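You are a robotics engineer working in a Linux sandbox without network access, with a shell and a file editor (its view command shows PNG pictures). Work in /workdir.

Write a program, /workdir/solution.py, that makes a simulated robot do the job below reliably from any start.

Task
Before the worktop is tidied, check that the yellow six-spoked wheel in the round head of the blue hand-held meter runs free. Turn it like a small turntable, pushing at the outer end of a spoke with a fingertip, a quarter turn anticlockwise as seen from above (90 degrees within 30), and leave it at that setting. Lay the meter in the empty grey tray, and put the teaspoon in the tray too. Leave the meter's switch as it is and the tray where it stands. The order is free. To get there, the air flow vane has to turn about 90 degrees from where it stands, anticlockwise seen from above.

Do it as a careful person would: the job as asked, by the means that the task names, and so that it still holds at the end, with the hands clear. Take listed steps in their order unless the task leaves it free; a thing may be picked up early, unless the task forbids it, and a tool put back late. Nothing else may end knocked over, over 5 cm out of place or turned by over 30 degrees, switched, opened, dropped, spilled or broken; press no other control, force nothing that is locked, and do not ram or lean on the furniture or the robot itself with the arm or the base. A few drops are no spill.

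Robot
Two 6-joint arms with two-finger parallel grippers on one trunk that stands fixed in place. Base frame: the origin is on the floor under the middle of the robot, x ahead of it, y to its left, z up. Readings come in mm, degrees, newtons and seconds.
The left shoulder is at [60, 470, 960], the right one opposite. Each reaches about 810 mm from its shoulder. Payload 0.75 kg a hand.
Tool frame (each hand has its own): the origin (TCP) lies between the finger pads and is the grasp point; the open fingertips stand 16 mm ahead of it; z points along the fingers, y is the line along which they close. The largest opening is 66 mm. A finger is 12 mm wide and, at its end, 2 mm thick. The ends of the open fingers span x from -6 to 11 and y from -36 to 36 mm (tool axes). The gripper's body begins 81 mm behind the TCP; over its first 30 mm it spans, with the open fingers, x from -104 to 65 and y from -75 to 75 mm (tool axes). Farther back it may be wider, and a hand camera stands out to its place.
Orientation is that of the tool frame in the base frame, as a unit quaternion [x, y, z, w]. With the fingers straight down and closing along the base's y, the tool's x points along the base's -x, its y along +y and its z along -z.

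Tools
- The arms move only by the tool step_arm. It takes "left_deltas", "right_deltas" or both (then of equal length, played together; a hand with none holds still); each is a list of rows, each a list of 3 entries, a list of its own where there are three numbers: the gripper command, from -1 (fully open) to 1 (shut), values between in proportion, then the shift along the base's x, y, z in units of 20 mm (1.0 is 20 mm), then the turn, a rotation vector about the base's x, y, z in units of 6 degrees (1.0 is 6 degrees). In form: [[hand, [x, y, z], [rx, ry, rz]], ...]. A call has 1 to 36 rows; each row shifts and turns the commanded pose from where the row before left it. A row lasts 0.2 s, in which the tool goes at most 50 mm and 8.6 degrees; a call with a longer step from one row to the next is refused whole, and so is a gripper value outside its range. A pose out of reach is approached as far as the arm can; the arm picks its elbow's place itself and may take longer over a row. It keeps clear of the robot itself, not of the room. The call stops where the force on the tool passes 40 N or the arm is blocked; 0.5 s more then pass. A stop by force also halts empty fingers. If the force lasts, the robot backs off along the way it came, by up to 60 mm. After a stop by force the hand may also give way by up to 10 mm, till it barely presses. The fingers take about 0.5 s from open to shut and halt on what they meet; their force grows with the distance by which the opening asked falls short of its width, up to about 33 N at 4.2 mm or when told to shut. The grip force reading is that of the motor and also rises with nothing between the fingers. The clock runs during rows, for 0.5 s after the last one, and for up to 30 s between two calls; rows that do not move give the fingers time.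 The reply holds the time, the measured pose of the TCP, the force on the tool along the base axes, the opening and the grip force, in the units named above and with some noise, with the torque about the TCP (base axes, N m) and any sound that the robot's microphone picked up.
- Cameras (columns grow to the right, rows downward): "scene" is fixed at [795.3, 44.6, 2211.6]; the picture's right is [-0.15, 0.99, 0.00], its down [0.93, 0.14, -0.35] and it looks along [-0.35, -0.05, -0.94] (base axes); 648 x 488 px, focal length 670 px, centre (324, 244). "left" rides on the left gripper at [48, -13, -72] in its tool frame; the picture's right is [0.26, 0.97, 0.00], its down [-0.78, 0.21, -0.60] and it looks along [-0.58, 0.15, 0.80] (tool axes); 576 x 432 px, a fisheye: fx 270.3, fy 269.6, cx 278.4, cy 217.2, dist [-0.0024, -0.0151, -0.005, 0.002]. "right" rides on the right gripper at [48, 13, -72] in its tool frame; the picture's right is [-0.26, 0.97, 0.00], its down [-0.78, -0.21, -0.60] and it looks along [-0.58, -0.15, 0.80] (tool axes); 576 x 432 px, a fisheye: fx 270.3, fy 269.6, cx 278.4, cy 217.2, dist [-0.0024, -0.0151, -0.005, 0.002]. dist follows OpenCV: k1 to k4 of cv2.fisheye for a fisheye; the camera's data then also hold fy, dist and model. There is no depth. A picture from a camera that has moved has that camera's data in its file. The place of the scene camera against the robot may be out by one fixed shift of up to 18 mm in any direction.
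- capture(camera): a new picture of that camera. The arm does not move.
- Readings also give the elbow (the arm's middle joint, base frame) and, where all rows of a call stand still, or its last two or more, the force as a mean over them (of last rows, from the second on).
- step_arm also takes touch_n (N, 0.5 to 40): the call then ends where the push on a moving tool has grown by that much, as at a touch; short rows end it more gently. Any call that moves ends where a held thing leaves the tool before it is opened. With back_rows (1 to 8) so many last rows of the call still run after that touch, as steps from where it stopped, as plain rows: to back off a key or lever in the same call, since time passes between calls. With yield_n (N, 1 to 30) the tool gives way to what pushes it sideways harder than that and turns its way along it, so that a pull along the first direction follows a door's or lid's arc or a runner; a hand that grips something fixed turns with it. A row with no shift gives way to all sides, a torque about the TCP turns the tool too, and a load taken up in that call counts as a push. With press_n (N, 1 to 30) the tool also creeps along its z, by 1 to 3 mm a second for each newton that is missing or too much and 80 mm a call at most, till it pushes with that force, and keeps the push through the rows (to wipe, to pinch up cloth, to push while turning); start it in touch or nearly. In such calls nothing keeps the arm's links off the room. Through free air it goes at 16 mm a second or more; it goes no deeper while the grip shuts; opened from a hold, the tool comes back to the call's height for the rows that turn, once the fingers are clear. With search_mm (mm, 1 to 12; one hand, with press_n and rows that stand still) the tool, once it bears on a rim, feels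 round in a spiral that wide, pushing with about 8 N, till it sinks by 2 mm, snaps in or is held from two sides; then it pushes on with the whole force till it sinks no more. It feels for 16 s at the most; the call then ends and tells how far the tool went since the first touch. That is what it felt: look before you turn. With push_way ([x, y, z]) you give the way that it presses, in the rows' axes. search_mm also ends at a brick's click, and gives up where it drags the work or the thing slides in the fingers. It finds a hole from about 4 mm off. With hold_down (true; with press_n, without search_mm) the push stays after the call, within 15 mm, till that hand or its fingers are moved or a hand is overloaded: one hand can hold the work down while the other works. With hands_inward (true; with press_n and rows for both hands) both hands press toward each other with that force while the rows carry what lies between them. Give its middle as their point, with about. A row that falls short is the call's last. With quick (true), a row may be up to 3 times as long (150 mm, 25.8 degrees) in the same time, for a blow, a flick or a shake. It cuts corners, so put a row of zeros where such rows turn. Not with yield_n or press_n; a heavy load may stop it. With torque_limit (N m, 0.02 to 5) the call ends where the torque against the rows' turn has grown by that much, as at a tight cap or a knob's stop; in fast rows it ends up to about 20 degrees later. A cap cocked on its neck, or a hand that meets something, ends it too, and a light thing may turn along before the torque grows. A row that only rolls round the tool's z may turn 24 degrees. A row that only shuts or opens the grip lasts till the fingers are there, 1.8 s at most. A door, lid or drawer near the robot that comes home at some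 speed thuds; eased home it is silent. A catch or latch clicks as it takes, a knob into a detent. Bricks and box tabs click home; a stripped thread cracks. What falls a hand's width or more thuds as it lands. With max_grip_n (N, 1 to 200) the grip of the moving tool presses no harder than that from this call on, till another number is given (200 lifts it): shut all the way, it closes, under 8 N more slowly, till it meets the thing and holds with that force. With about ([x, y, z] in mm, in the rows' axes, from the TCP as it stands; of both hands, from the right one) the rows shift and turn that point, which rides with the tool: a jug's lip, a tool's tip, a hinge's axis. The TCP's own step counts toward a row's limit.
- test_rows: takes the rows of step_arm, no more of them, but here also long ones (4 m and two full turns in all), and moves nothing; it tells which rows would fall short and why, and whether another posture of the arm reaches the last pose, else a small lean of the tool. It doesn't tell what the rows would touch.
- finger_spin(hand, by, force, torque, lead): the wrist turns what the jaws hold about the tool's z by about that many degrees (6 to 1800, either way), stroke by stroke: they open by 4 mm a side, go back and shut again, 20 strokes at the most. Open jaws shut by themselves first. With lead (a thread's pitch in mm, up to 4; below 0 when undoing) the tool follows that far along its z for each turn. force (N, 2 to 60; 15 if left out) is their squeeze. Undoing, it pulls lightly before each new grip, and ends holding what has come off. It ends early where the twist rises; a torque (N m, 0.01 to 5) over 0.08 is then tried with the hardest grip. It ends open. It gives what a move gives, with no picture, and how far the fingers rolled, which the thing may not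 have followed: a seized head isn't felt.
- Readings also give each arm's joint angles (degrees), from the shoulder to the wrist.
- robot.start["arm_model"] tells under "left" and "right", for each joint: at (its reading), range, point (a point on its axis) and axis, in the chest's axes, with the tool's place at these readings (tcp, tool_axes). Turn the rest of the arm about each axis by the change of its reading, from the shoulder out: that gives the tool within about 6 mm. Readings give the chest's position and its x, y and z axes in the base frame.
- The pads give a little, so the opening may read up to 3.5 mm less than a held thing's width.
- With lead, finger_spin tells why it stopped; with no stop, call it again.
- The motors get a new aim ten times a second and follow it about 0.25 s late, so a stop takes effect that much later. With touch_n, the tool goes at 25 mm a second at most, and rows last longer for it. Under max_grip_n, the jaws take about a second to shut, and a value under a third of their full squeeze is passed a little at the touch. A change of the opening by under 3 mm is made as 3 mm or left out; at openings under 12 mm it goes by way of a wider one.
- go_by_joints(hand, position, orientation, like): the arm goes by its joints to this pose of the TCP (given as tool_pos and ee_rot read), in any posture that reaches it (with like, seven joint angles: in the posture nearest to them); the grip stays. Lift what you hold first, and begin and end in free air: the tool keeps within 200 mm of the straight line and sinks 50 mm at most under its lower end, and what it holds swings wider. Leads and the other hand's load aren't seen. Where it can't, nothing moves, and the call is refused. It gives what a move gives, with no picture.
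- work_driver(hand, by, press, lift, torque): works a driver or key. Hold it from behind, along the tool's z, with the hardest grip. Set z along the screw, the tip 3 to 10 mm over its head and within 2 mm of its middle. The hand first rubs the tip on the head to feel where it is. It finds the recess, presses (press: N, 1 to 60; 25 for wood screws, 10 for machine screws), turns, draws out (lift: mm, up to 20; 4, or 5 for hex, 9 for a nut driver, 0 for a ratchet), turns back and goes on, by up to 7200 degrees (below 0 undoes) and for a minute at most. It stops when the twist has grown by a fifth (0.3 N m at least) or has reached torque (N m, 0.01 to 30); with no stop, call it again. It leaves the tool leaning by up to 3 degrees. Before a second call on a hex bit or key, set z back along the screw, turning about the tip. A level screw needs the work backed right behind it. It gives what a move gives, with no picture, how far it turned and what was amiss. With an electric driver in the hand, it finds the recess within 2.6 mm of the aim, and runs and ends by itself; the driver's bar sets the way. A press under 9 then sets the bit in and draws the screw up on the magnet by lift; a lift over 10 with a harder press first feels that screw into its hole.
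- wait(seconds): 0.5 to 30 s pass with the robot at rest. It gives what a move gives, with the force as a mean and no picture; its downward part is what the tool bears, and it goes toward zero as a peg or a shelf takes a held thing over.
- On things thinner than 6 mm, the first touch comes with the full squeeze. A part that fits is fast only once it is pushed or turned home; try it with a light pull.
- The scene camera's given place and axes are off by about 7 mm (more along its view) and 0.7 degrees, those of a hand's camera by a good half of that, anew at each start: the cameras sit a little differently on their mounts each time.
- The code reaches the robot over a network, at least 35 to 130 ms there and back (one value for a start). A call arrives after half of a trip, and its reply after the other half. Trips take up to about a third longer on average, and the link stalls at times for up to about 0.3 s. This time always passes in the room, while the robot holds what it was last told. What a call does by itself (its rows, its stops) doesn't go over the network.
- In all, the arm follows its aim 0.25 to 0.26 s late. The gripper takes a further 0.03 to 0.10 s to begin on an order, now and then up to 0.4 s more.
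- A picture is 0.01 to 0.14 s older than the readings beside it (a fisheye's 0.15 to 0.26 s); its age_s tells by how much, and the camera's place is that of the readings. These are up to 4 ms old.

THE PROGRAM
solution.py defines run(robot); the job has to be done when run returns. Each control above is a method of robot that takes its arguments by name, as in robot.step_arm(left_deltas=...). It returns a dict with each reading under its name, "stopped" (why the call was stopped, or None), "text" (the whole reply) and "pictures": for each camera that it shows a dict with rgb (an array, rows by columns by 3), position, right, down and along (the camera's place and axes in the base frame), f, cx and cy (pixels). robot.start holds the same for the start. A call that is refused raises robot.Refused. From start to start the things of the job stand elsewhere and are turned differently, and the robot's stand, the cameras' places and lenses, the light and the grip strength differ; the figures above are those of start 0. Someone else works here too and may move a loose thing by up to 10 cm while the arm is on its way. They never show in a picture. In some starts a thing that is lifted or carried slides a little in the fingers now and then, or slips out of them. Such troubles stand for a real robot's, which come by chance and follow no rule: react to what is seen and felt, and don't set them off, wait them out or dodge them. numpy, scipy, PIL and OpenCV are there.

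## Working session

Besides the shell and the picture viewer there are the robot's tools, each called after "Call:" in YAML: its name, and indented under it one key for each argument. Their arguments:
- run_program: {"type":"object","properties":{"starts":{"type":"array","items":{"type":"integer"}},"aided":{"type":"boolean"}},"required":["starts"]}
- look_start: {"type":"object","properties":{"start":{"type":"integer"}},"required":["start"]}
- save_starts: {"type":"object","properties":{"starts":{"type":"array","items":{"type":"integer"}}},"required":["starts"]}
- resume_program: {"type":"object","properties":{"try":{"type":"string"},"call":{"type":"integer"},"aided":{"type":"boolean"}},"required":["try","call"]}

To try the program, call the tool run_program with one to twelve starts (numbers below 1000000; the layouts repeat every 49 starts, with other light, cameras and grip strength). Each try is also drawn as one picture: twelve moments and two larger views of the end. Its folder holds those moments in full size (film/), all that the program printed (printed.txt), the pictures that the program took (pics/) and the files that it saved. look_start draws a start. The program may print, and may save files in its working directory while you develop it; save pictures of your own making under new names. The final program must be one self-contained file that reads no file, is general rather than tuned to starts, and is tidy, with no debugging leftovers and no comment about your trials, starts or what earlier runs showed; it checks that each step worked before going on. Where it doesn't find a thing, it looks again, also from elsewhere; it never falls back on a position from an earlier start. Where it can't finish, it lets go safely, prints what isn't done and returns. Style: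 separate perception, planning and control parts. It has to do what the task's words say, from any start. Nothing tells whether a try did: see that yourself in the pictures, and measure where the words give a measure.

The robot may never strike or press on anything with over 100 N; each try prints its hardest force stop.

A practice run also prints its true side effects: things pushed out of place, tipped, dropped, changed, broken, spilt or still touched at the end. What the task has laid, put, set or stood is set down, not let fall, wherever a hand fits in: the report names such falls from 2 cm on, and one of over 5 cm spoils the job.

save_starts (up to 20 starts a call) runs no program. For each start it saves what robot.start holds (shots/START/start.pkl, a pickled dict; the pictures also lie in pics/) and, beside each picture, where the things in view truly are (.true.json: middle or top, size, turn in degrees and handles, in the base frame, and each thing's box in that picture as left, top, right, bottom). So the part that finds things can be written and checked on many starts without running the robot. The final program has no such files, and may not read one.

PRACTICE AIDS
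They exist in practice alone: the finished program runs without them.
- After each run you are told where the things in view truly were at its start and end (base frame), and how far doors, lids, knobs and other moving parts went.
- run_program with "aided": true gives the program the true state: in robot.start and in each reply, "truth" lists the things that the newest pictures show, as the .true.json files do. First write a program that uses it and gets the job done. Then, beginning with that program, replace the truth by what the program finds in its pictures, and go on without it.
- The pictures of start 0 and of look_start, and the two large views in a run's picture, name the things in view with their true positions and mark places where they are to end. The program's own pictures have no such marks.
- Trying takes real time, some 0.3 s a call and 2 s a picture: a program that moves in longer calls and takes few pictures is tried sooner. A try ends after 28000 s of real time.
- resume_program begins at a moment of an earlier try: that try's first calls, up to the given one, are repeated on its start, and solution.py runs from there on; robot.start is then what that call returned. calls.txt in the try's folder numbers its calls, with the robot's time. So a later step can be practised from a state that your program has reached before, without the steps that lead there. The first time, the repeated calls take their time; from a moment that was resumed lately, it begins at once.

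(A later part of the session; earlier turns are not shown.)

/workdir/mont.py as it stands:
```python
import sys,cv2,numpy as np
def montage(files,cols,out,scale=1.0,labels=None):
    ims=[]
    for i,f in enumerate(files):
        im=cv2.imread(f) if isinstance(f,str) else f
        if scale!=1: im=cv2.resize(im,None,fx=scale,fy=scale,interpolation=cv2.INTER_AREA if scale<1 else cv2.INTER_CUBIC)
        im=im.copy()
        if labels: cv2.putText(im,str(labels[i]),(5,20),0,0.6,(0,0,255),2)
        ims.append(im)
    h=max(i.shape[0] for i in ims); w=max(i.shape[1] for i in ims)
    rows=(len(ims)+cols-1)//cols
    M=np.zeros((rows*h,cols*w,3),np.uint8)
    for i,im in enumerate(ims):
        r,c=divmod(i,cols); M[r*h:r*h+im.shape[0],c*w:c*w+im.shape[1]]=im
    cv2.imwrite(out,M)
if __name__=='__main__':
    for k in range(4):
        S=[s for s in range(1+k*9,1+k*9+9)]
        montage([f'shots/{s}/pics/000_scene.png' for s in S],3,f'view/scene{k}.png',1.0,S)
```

View /workdir/view/scene0.png

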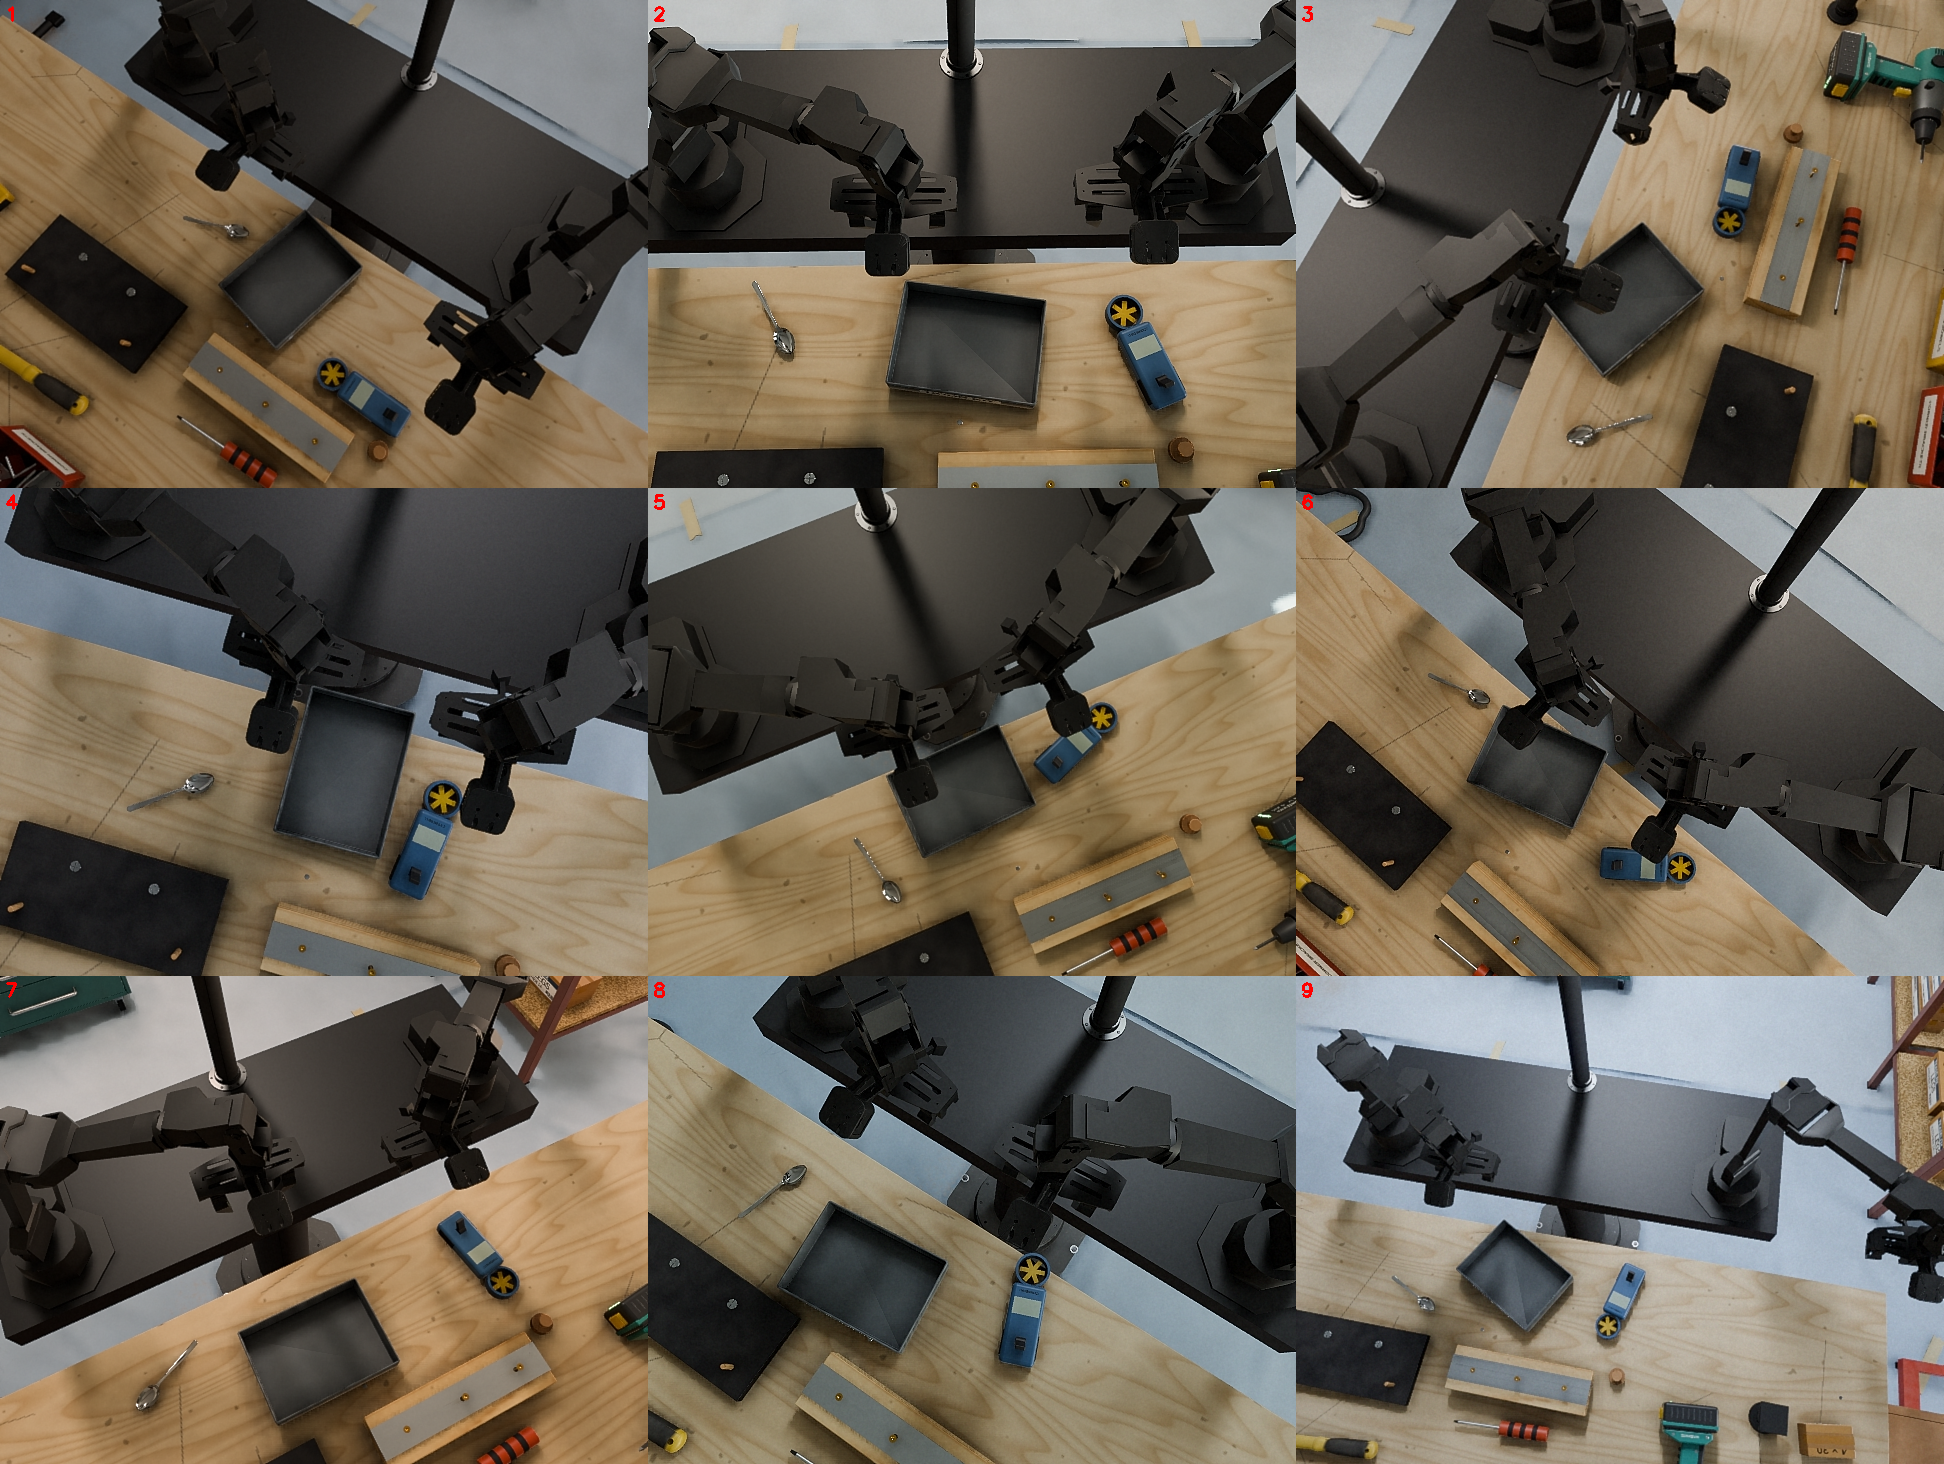

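View /workdir/view/scene3.png

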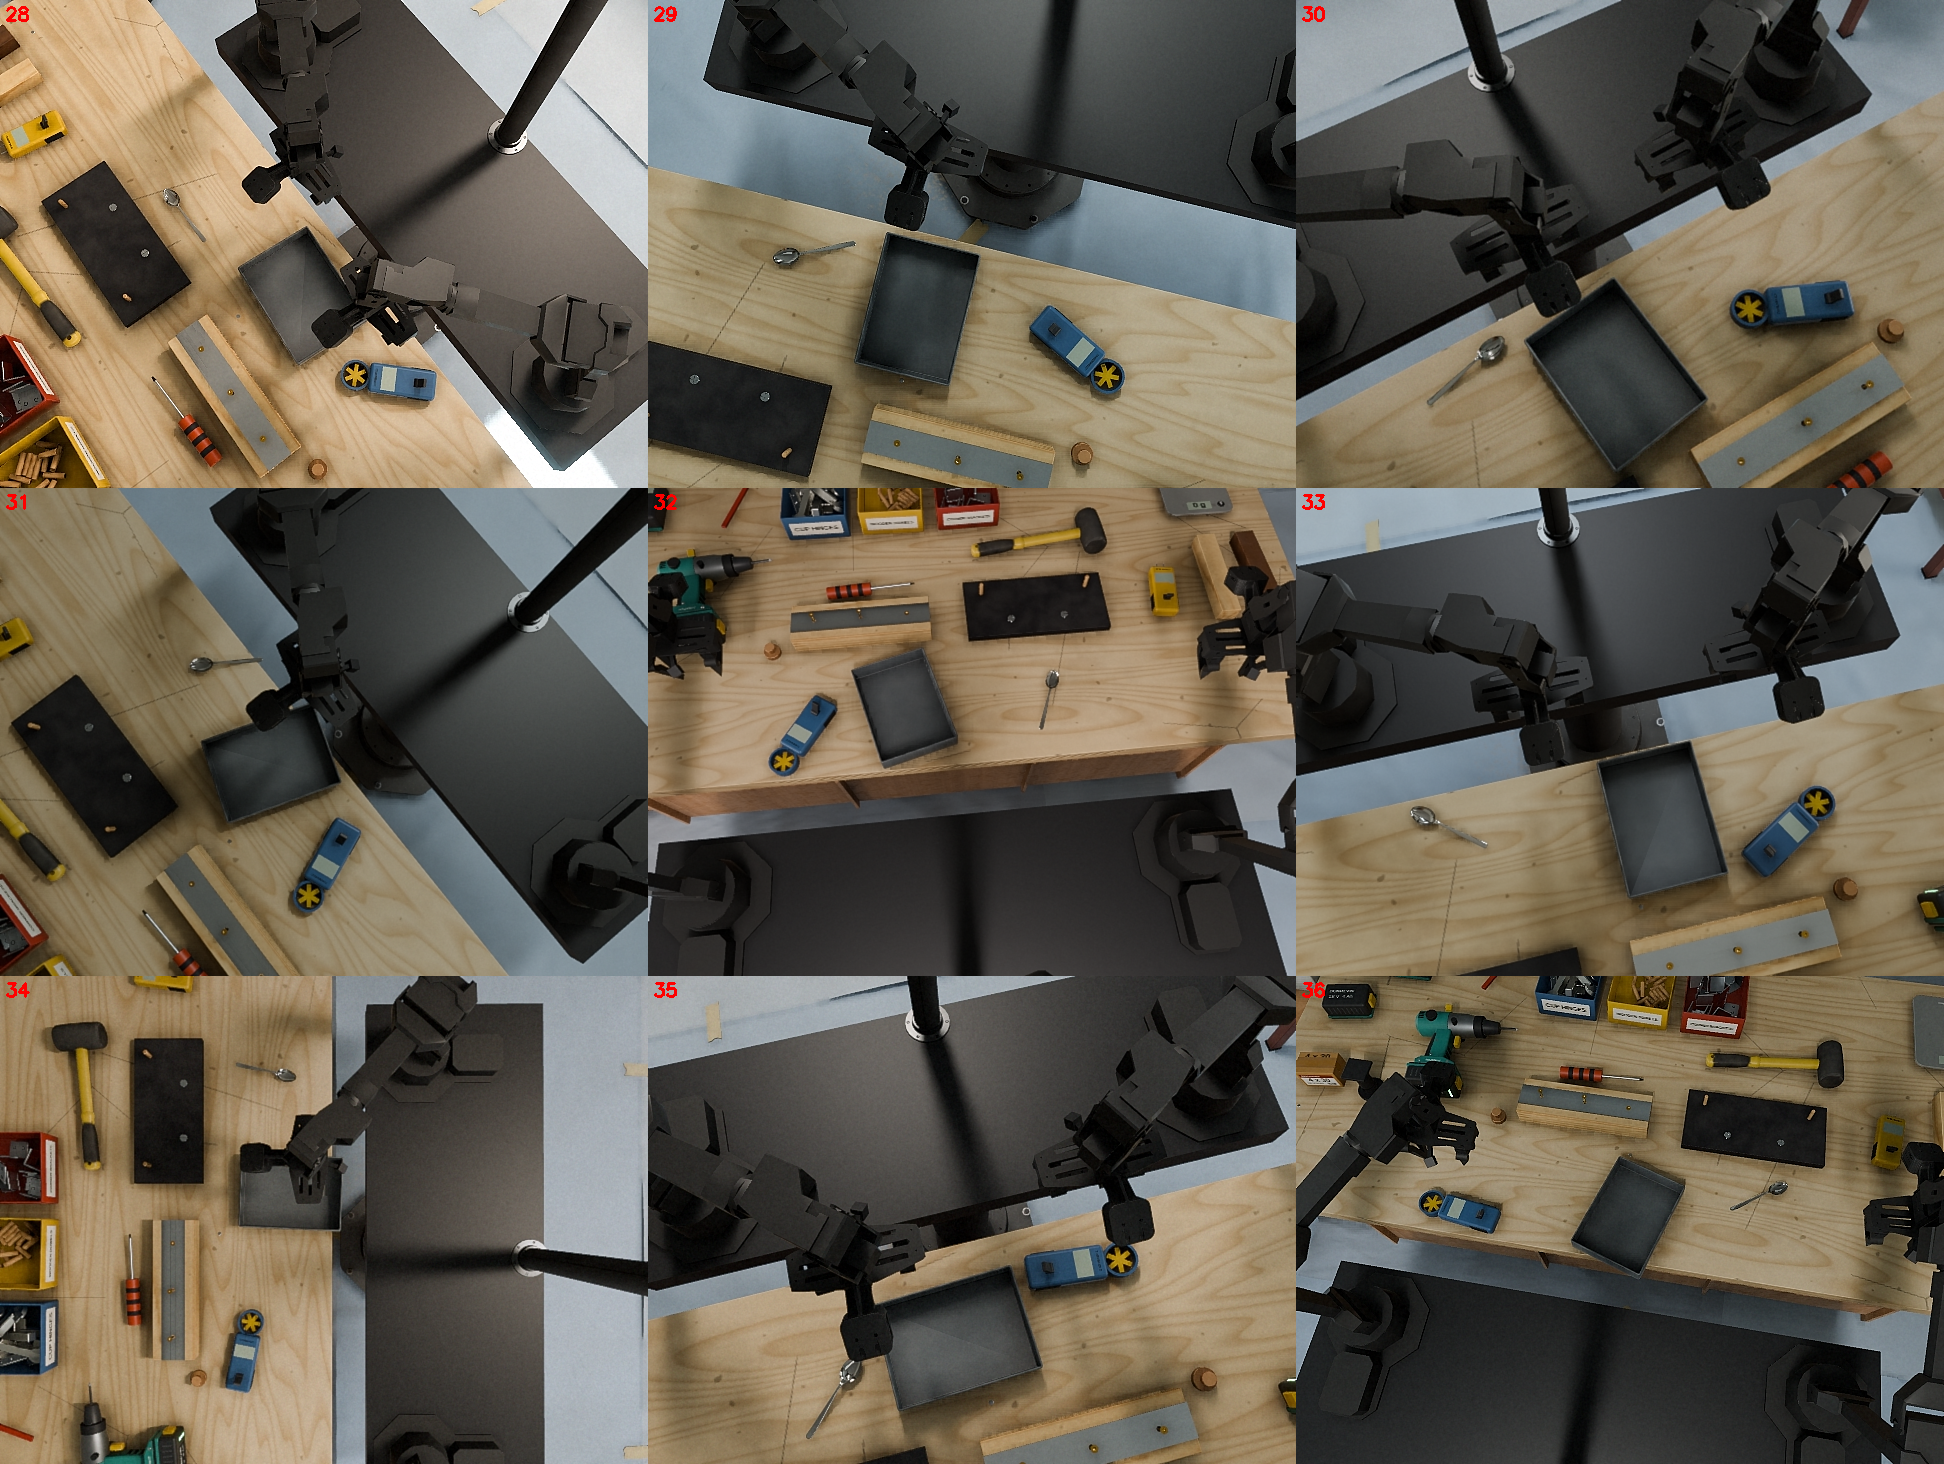

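```bash
cd /workdir; cat > solution.py <<'E'
import numpy as np, pickle
from scipy.spatial.transform import Rotation as Rot
np.set_printoptions(precision=1,suppress=True)
def down(yaw):
    return Rot.from_euler('z',yaw,degrees=True)*Rot.from_quat([0,1,0,0])
class Arm:
    def __init__(s,robot,side):
        s.r=robot;s.side=side;s.last=robot.start
        s.p=np.array(s.last[side+'_tool_pos']);s.R=Rot.from_quat(s.last[side+'_ee_rot']);s.g=-1
    def go(s,p,R=None,g=None,step=30,still=2,**kw):
        R=s.R if R is None else R
        if g is not None:s.g=g
        d=np.array(p,float)-s.p; rv=np.degrees((R*s.R.inv()).as_rotvec())
        n=int(max(1,np.ceil(np.linalg.norm(d)/step),np.ceil(np.linalg.norm(rv)/8)))
        rows=[[s.g,list(d/n/20),list(rv/n/6)]]*n+[[s.g,[0,0,0],[0,0,0]]]*still
        s.last=s.r.step_arm(**{s.side+'_deltas':rows},**kw)
        s.p=np.array(p,float);s.R=R
        L=s.last
        print('go',s.p,'err',np.array(L[s.side+'_tool_pos'])-s.p,'rot',np.degrees((Rot.from_quat(L[s.side+'_ee_rot'])*R.inv()).as_rotvec()),'F',L[s.side+'_contact_force'],'gap',L[s.side+'_finger_gap'],L['stopped'],L['time_s'],list(L.get('pictures',{})))
        return L
def run(robot):
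    T={t['name']:t for t in robot.start['truth'] if 'top' not in t}
    m=np.array(T['air flow meter']['centre']);v=np.array(T['air flow vane']['centre'])
    a=Arm(robot,'left')
    L=a.go([v[0],v[1],1080],down(0))
    print(L['text']); print(L.keys())
    c=robot.capture(camera='left'); print(c['text']); print(c.keys())
    a.go([v[0],v[1],1020]); robot.capture(camera='left')
    a.go([v[0],v[1],985]); robot.capture(camera='left')
    a.go([v[0],v[1],985],g=1,still=5); robot.capture(camera='left')
    a.go([v[0],v[1],965]); robot.capture(camera='left')
    for i in range(4):
        a.go(a.p+[0,2,0])
    for i in range(4):
        a.go(a.p+[2,0,0])
    for i in range(4):
        a.go(a.p+[-2,-2,0])
    a.go([v[0],v[1],1000],g=-1)
    a.go([m[0],m[1],1000]); robot.capture(camera='left')
    a.go([m[0],m[1],1000],down(90)); robot.capture(camera='left')
    a.go([m[0],m[1],1000],down(-90)); robot.capture(camera='left')
    a.go([m[0],m[1],1000],down(-170)); robot.capture(camera='left')
    robot.capture(camera='scene')
E
```

```text
(no output)
```

Call:
run_program:
  starts: [0]
  aided: true

```text
start 0: the program ran to its end; ended at 38 s after 32 calls; force stops 0; side effects: none; picture: runs/003_start0/film.png
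truly, at the start (base frame, mm): air flow vane middle [376.0, 311.0, 925.0], turned to -0.0 degrees (shut 0.0, open 360.0); air flow meter middle [437.0, 310.0, 929.0], turned 89.0 degrees; door kit tray top [468.0, -114.0, 918.0], turned 180.0 degrees; teaspoon middle [515.0, -346.0, 922.0], turned 102.0 degrees; door kit tray middle [468.0, -114.0, 935.0], turned 180.0 degrees; air flow meter switch middle [497.0, 308.0, 956.0], turned to -0.0 degrees (shut 0.0, open 50.0); oak knob middle [655.0, 310.0, 929.0], turned -90.0 degrees; first wood screw middle [700.0, 210.0, 973.0], slid to -0.0 (shut 0.0, open 20.0); second wood screw middle [700.0, 110.0, 973.0], slid to -0.0 (shut 0.0, open 20.0); fixing rail middle [700.0, 110.0, 938.0], turned -90.0 degrees
truly, at the end (base frame, mm): air flow vane middle [376.0, 311.0, 925.0], turned to -0.0 degrees (shut 0.0, open 360.0); air flow meter middle [437.0, 310.0, 929.0], turned 89.0 degrees; door kit tray top [468.0, -114.0, 918.0], turned 180.0 degrees; teaspoon middle [515.0, -346.0, 922.0], turned 102.0 degrees; air flow meter switch middle [497.0, 308.0, 956.0], turned to -0.0 degrees (shut 0.0, open 50.0); oak knob middle [655.0, 310.0, 929.0], turned -90.0 degrees; door kit tray middle [468.0, -114.0, 935.0], turned 180.0 degrees; first wood screw middle [700.0, 210.0, 973.0], slid to -0.0 (shut 0.0, open 20.0); driver battery release key middle [711.0, 414.0, 951.0], turned to -0.0 degrees (shut 0.0, open 14.0); battery pack middle [708.0, 471.0, 951.0], turned -85.0 degrees; second wood screw middle [700.0, 110.0, 973.0], slid to -0.0 (shut 0.0, open 20.0); fixing rail middle [700.0, 110.0, 938.0], turned -90.0 degrees; cabinet leg middle [680.0, 630.0, 955.0], turned -90.0 degrees; third wood screw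 middle [700.0, 10.0, 953.0], slid to 20.5 (shut 0.0, open 20.0); cross screwdriver middle [800.0, 90.0, 929.0], turned -87.0 degrees; cordless driver middle [817.0, 472.0, 951.0], turned -85.0 degrees
truly, parts that move: air flow vane turns from 0 (shut) to 360 (open) degrees: -0 at the start, -0 to -0 on the way, -0 at the end; air flow meter switch turns from 0 (shut) to 50 (open) degrees: -0 at the start, -0 to -0 on the way, -0 at the end; first wood screw slides from 0 (shut) to 20 (open) mm: -0 at the start, -0 to -0 on the way, -0 at the end; second wood screw slides from 0 (shut) to 20 (open) mm: -0 at the start, -0 to -0 on the way, -0 at the end; driver battery release key turns from 0 (shut) to 14 (open) degrees: -0 at the start, -0 to -0 on the way, -0 at the end; third wood screw slides from 0 (shut) to 20 (open) mm: 20.5 at the start, 20.5 to 20.5 on the way, 20.5 at the end; cordless driver trigger slides from 0 (shut) to 7 (open) mm: -0 at the start, -0 to -0 on the way, -0 at the end
pos', 'right_ee_rot', 'right_contact_force', 'right_mean force', 'right_wrist_torque', 'right_finger_gap', 'right_finger_force', 'right_joint angles', 'right_elbow', "left joints allow a turn about the tool's z of", 'chest position', 'chest axes', 'truth', 'pictures'])
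taken
dict_keys(['stopped', 'text', 'taken', 'truth', 'pictures'])
go [ 376.  311. 1020.] err [ 0.2 -0.1 -1.9] rot [0.  0.8 0. ] F [10.9, -6.9, 4.2] gap 66.0 None 3.4 []
go [376. 311. 985.] err [-1.2  0.1  3.9] rot [-0.6 -0.2  0. ] F [4.2, -3.2, 6.5] gap 66.0 None 4.9 []
go [376. 311. 985.] err [-1.5  0.5  2.5] rot [-0.6 -0.2 -0.1] F [0.3, -0.5, 2.4] gap 0.0 None 7.1 []
go [376. 311. 965.] err [-1.1  0.3  6.3] rot [-0.8 -0.7 -0.1] F [1.1, -1.7, 6.1] gap 0.0 None 8.4 []
go [376. 313. 965.] err [-1.2  0.7  4.4] rot [-0.7 -0.3 -0.1] F [2.9, -3.2, 5.0] gap 0.0 None 9.6 []
go [376. 315. 965.] err [-1.3  0.4  3.8] rot [-0.7 -0.3 -0.1] F [4.0, -3.5, 4.2] gap 0.0 None 10.8 []
go [376. 317. 965.] err [-1.   0.6  3. ] rot [-0.6 -0.2 -0.1] F [6.1, -3.8, 4.8] gap 0.0 None 12.0 []
go [376. 319. 965.] err [-0.7  0.2  2.5] rot [-0.6 -0.1 -0.1] F [6.1, -3.8, 3.8] gap 0.0 None 13.2 []
go [378. 319. 965.] err [-2.4  1.   2.4] rot [-0.6 -0.1 -0.1] F [-5.1, 1.0, -1.7] gap 0.0 None 14.3 []
go [380. 319. 965.] err [-3.9  1.7  2.5] rot [-0.6 -0.1 -0.1] F [-11.9, 3.4, -3.5] gap 0.0 None 15.5 []
go [382. 319. 965.] err [-4.1  2.3  2. ] rot [-0.6 -0.1 -0.1] F [-12.3, 5.3, -3.6] gap 0.0 None 16.7 []
go [384. 319. 965.] err [-4.3  2.   2.6] rot [-0.6 -0.3 -0.1] F [-11.7, 4.8, -4.9] gap 0.0 None 17.9 []
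go [382. 317. 965.] err [-2.2  3.6  2.6] rot [-0.6 -0.2 -0.1] F [-6.5, 3.5, -1.9] gap 0.0 None 19.0 []
go [380. 315. 965.] err [-1.   3.2  2.7] rot [-0.7 -0.2 -0.1] F [0.2, 1.5, 0.7] gap 0.0 None 20.2 []
go [378. 313. 965.] err [-0.1  2.6  2.7] rot [-0.7 -0.2 -0.1] F [-1.1, 0.8, 1.5] gap 0.0 None 21.5 []
go [376. 311. 965.] err [0.3 2.6 2.6] rot [-0.6 -0.2 -0.1] F [5.4, -1.6, 4.0] gap 0.0 None 22.6 []
go [ 376.  311. 1000.] err [-1.6  2.4 -7.6] rot [0.2 1.4 0. ] F [1.2, 1.2, -9.8] gap 66.0 None 24.0 []
go [ 437.  310. 1000.] err [-3.7  0.9  1.4] rot [-0.5 -0.1 -0.1] F [-15.7, 5.0, -6.3] gap 66.0 None 25.6 []
go [ 437.  310. 1000.] err [-2.3  2.7  1. ] rot [ 1.  -0.2 -0.2] F [-4.1, 3.1, -1.3] gap 66.0 None 29.1 []
go [ 437.  310. 1000.] err [-2.6  2.3  1.1] rot [-0.3  1.6  0.2] F [-7.0, 4.2, -1.5] gap 66.0 None 34.7 []
go [ 437.  310. 1000.] err [-1.8  2.2  1.4] rot [1.  1.6 0.2] F [-7.4, 2.6, -2.6] gap 66.0 None 38.0 []
```

```bash
cd /workdir; ls runs/003_start0 runs/003_start0/pics; head -40 runs/003_start0/printed.txt; head -12 runs/003_start0/calls.txt | cut -c1-300; python3 -c "
from mont import *
import glob
f=sorted(glob.glob('runs/003_start0/pics/*_left.png'))[1:]
montage(f,3,'view/a.png',1.0,[x[-12:] for x in f])"
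```

```text
runs/003_start0:
calls.txt
film
film.png
pics
printed.txt
solution.py

runs/003_start0/pics:
000_left.json
000_left.png
000_right.json
000_right.png
000_scene.json
000_scene.png
002_left.json
002_left.png
004_left.json
004_left.png
006_left.json
006_left.png
009_left.json
009_left.png
011_left.json
011_left.png
029_left.json
029_left.png
032_left.json
032_left.png
035_left.json
035_left.png
037_left.json
037_left.png
038_scene.json
038_scene.png
go [ 376.  311. 1080.] err [ 1.7 -1.6 -4. ] rot [0.2 1.1 0. ] F [13.4, -7.6, 6.9] gap 66.0 None 2.0 []
time_s: 2.0
left_tool_pos: [377.7, 309.4, 1076.0]
left_ee_rot: [0.0, 1.0, 0.002, -0.01]
left_contact_force: [13.4, -7.6, 6.9]
left_mean force: [13.61, -7.68, 7.05]
left_wrist_torque: [0.25, 0.3, 0.04]
left_finger_gap: 66.0
left_finger_force: 0.0
left_joint angles: [26.6, 0.2, 0.0, 86.8, 0.3, 94.2, 26.6]
left_elbow: [114.0, 443.0, 1260.0]
right_tool_pos: [282.8, -67.0, 1105.5]
right_ee_rot: [0.0, 1.0, -0.006, -0.002]
right_contact_force: [-1.5, -4.4, -3.4]
right_mean force: [-1.87, -4.39, -3.16]
right_wrist_torque: [0.04, 0.1, -0.02]
right_finger_gap: 66.0
right_finger_force: 0.0
right_joint angles: [61.1, 24.6, 0.0, 46.5, -0.2, 109.6, 61.1]
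right_elbow: [146.1, -313.1, 1208.2]
left joints allow a turn about the tool's z of: [200.0, -140.0]
chest position: [0.1, 0.1, 959.9]
chest axes: [[1.0, 0.0, 0.0], [0.0, 1.0, 0.0], [0.0, 0.0, 1.0]]
dict_keys(['stopped', 'text', 'time_s', 'left_tool_pos', 'left_ee_rot', 'left_contact_force', 'left_mean force', 'left_wrist_torque', 'left_finger_gap', 'left_finger_force', 'left_joint angles', 'left_elbow', 'right_tool_pos', 'right_ee_rot', 'right_contact_force', 'right_mean force', 'right_wrist_torque', 'right_finger_gap', 'right_finger_force', 'right_joint angles', 'right_elbow', "left joints allow a turn about the tool's z of", 'chest position', 'chest axes', 'truth', 'pictures'])
taken
dict_keys(['stopped', 'text', 'taken', 'truth', 'pictures'])
go [ 376.  311. 1020.] err [ 0.2 -0.1 -1.9] rot [0.  0.8 0. ] F [10.9, -6.9, 4.2] gap 66.0 None 3.4 []
go [376. 311. 985.] err [-1.2  0.1  3.9] rot [-0.6 -0.2  0. ] F [4.2, -3.2, 6.5] gap 66.0 None 4.9 []
go [376. 311. 985.] err [-1.5  0.5  2.5] rot [-0.6 -0.2 -0.1] F [0.3, -0.5, 2.4] gap 0.0 None 7.1 []
go [376. 311. 965.] err [-1.1  0.3  6.3] rot [-0.8 -0.7 -0.1] F [1.1, -1.7, 6.1] gap 0.0 None 8.4 []
go [376. 313. 965.] err [-1.2  0.7  4.4] rot [-0.7 -0.3 -0.1] F [2.9, -3.2, 5.0] gap 0.0 None 9.6 []
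go [376. 315. 965.] err [-1.3  0.4  3.8] rot [-0.7 -0.3 -0.1] F [4.0, -3.5, 4.2] gap 0.0 None 10.8 []
go [376. 317. 965.] err [-1.   0.6  3. ] rot [-0.6 -0.2 -0.1] F [6.1, -3.8, 4.8] gap 0.0 None 12.0 []
go [376. 319. 965.] err [-0.7  0.2  2.5] rot [-0.6 -0.1 -0.1] F [6.1, -3.8, 3.8] gap 0.0 None 13.2 []
go [378. 319. 965.] err [-2.4  1.   2.4] rot [-0.6 -0.1 -0.1] F [-5.1, 1.0, -1.7] gap 0.0 None 14.3 []
go [380. 319. 965.] err [-3.9  1.7  2.5] rot [-0.6 -0.1 -0.1] F [-11.9, 3.4, -3.5] gap 0.0 None 15.5 []
go [382. 319. 965.] err [-4.1  2.3  2. ] rot [-0.6 -0.1 -0.1] F [-12.3, 5.3, -3.6] gap 0.0 None 16.7 []
go [384. 319. 965.] err [-4.3  2.   2.6] rot [-0.6 -0.3 -0.1] F [-11.7, 4.8, -4.9] gap 0.0 None 17.9 []
go [382. 317. 965.] err [-2.2  3.6  2.6] rot [-0.6 -0.2 -0.1] F [-6.5, 3.5, -1.9] gap 0.0 None 19.0 []
go [380. 315. 965.] err [-1.   3.2  2.7] rot [-0.7 -0.2 -0.1] F [0.2, 1.5, 0.7] gap 0.0 None 20.2 []
1 2.0 s step_arm
2 2.0 s capture
3 3.4 s step_arm
4 3.5 s capture
5 4.9 s step_arm
6 4.9 s capture
7 7.1 s step_arm
8 7.2 s capture
9 8.4 s step_arm
10 8.4 s capture
11 9.6 s step_arm
12 10.8 s step_arm
```

View /workdir/view/a.png

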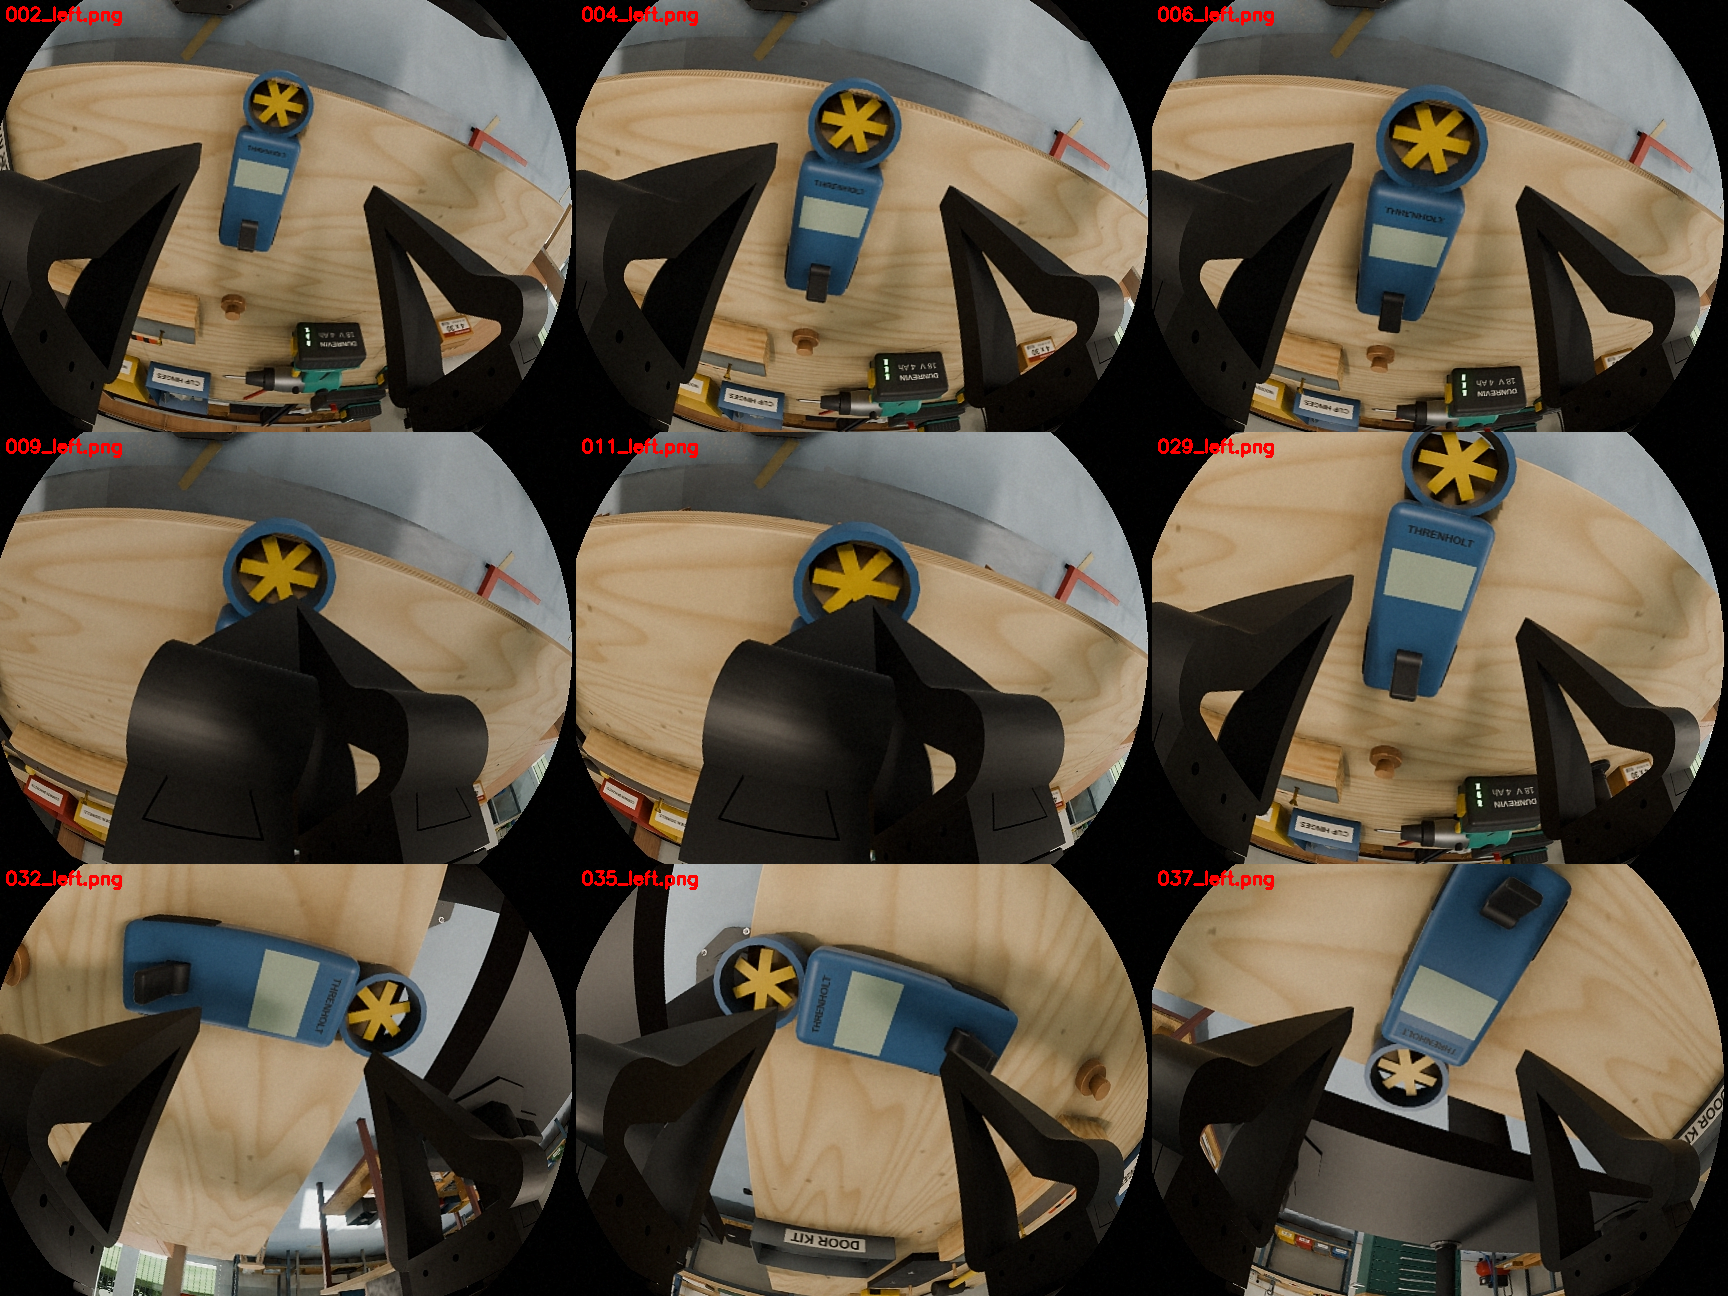

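```bash
cd /workdir; python3 -c "
from mont import *
P='runs/003_start0/pics/'
a=cv2.imread(P+'011_left.png')[70:250,190:380]
b=cv2.imread(P+'006_left.png')[70:250,190:380]
c=cv2.imread(P+'032_left.png')[60:240,280:470]
d=cv2.imread(P+'035_left.png')[40:220,120:310]
g=lambda x:(255*(x/255.)**0.6).astype(np.uint8)
montage([g(x) for x in (a,b,c,d)],2,'view/a.png',4.0)"
```

```text
(no output)
```

View /workdir/view/a.png

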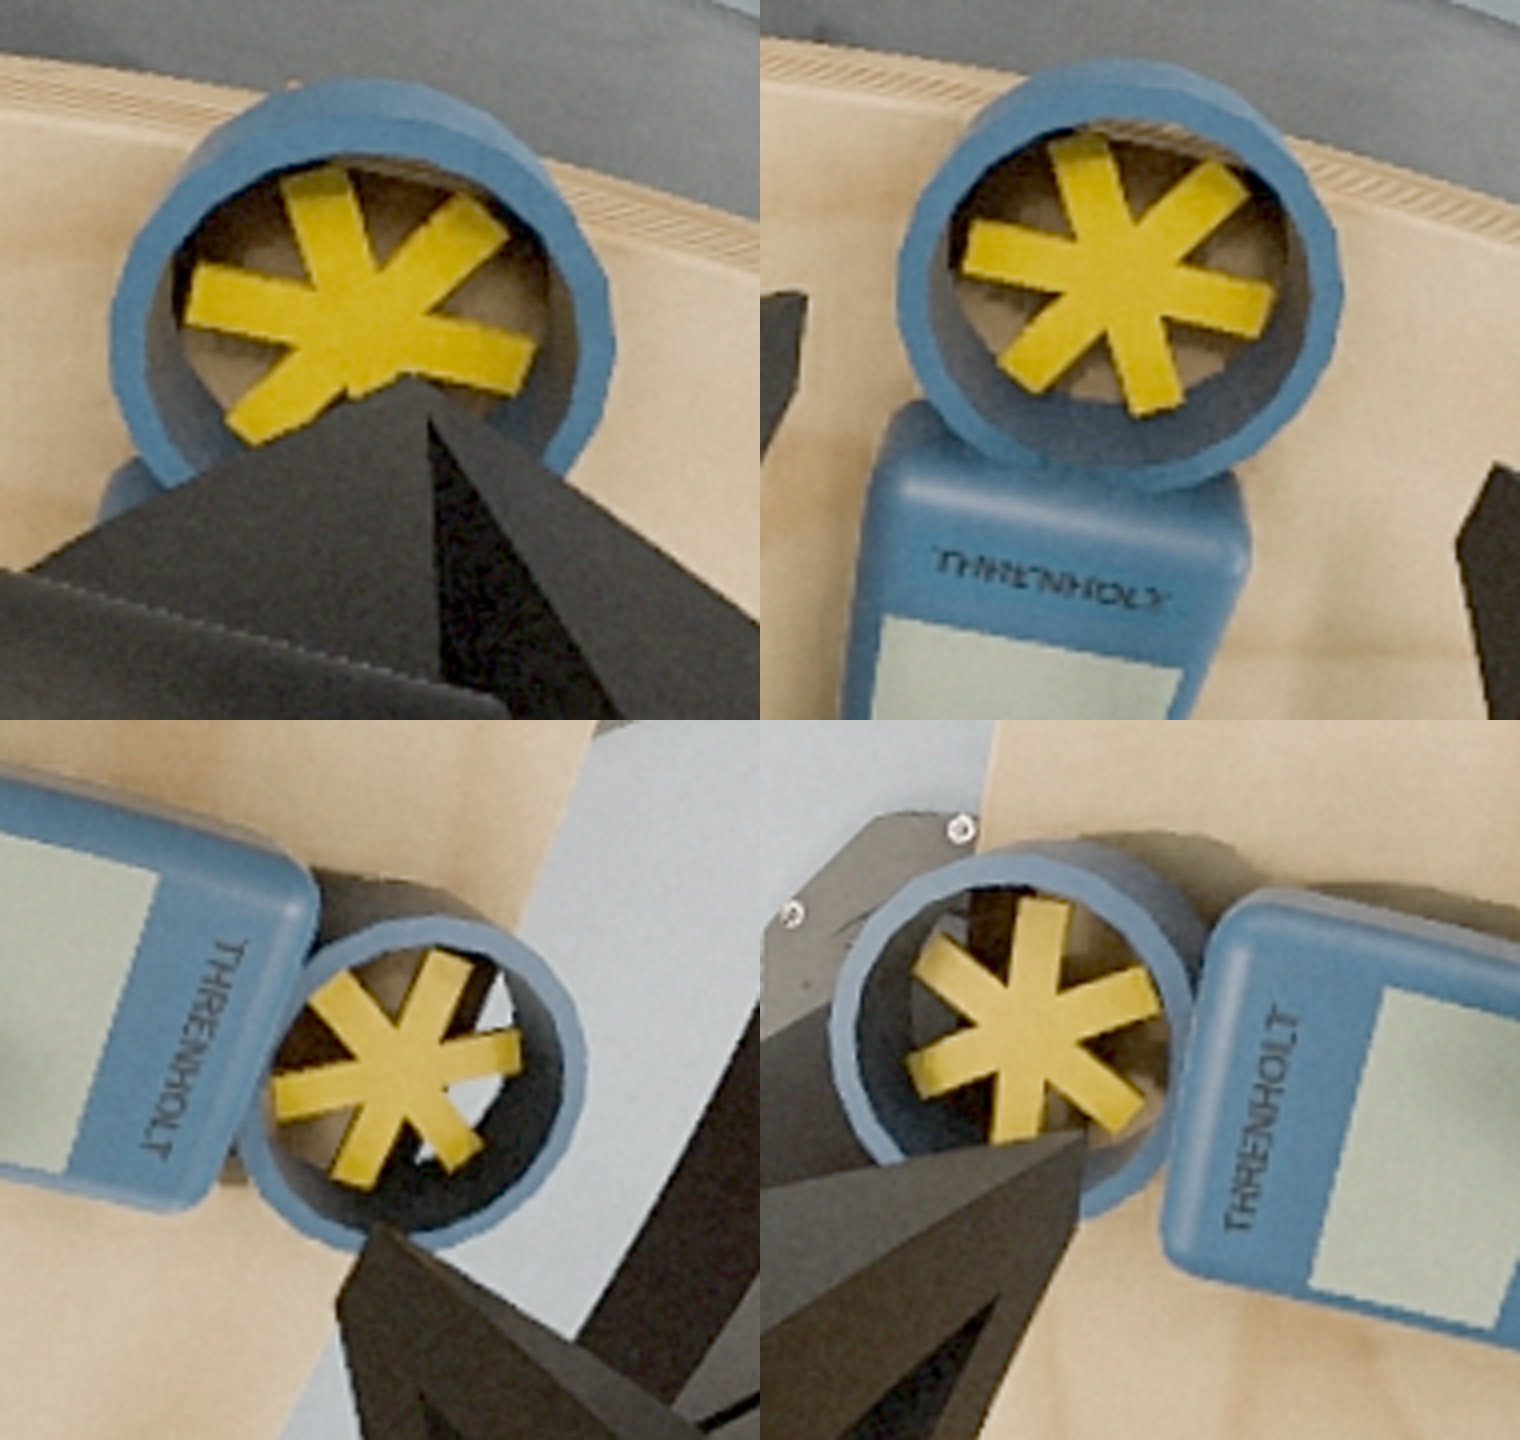

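```bash
cd /workdir; cat > explib.py <<'E'
import numpy as np, pickle
from scipy.spatial.transform import Rotation as Rot
np.set_printoptions(precision=1,suppress=True)
def down(yaw):
    return Rot.from_euler('z',yaw,degrees=True)*Rot.from_quat([0,1,0,0])
LOG=[]
class Arm:
    def __init__(s,robot,side):
        s.r=robot;s.side=side;s.last=robot.start
        s.p=np.array(s.last[side+'_tool_pos']);s.R=Rot.from_quat(s.last[side+'_ee_rot']);s.g=-1
    def go(s,p,R=None,g=None,step=30,still=2,**kw):
        R=s.R if R is None else R
        if g is not None:s.g=g
        d=np.array(p,float)-s.p; rv=np.degrees((R*s.R.inv()).as_rotvec())
        n=int(max(1,np.ceil(np.linalg.norm(d)/step),np.ceil(np.linalg.norm(rv)/8)))
        rows=[[s.g,list(d/n/20),list(rv/n/6)]]*n+[[s.g,[0,0,0],[0,0,0]]]*still
        s.last=s.r.step_arm(**{s.side+'_deltas':rows},**kw)
        s.p=np.array(p,float);s.R=R
        L=s.last
        print('go',s.p,'err',np.array(L[s.side+'_tool_pos'])-s.p,'rot',np.degrees((Rot.from_quat(L[s.side+'_ee_rot'])*R.inv()).as_rotvec()),'F',L[s.side+'_contact_force'],'gap',L[s.side+'_finger_gap'],L['stopped'],L['time_s'])
        return L
    def cap(s,cam=None):
        c=s.r.capture(camera=cam or s.side)
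        LOG.append(dict(side=s.side,cam=cam or s.side,pic=c['pictures'][cam or s.side],read={k:v for k,v in s.last.items() if k not in('pictures','text')},truth=c.get('truth')))
        pickle.dump(LOG,open('log.pkl','wb'))
E
cat explib.py > solution.py; cat >> solution.py <<'E'
def run(robot):
    T={t['name']:t for t in robot.start['truth'] if 'top' not in t}
    sp=np.array(T['teaspoon']['centre']);tr=np.array(T['door kit tray']['centre'])
    a=Arm(robot,'left');b=Arm(robot,'right')
    b.go([tr[0]-30,tr[1],1100],down(0)); b.cap()
    b.go([sp[0],sp[1],1050],down(0)); b.cap()
    b.go([sp[0],sp[1],1000],down(T['teaspoon']['yaw']-180)); b.cap()
    b.go([sp[0],sp[1],960]); b.cap()
    b.go([sp[0],sp[1],1000],down(0))
    b.go([sp[0],sp[1],1000],down(T['teaspoon']['yaw'])); b.cap()
    b.go([sp[0],sp[1],960]); b.cap()
    b.go([400,-250,1150],down(0))
    a.go([400,100,1200],down(0))
    Rs=Rot.from_matrix(np.array([[0,0,1],[1,0,0],[0,1,0]]).T)
    b.go([387,-100,1140],Rs)
    b.go([387,55,1140],Rs)
    b.cap()
    a.go(a.p,g=1,still=5); b.cap(); a.cap()
    a.go(a.p,down(-45)); b.cap()
    a.go(a.p,down(-90)); b.cap()
    a.go(a.p,g=-1,still=5); b.cap()
    a.go(a.p,down(0))
    a.go(a.p,down(90)); b.cap()
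    a.go(a.p,g=1,still=5); b.cap()
    for g in (0.5,0,-0.5,-1):
        a.go(a.p,g=g,still=5); a.cap()
E
```

```text
(no output)
```

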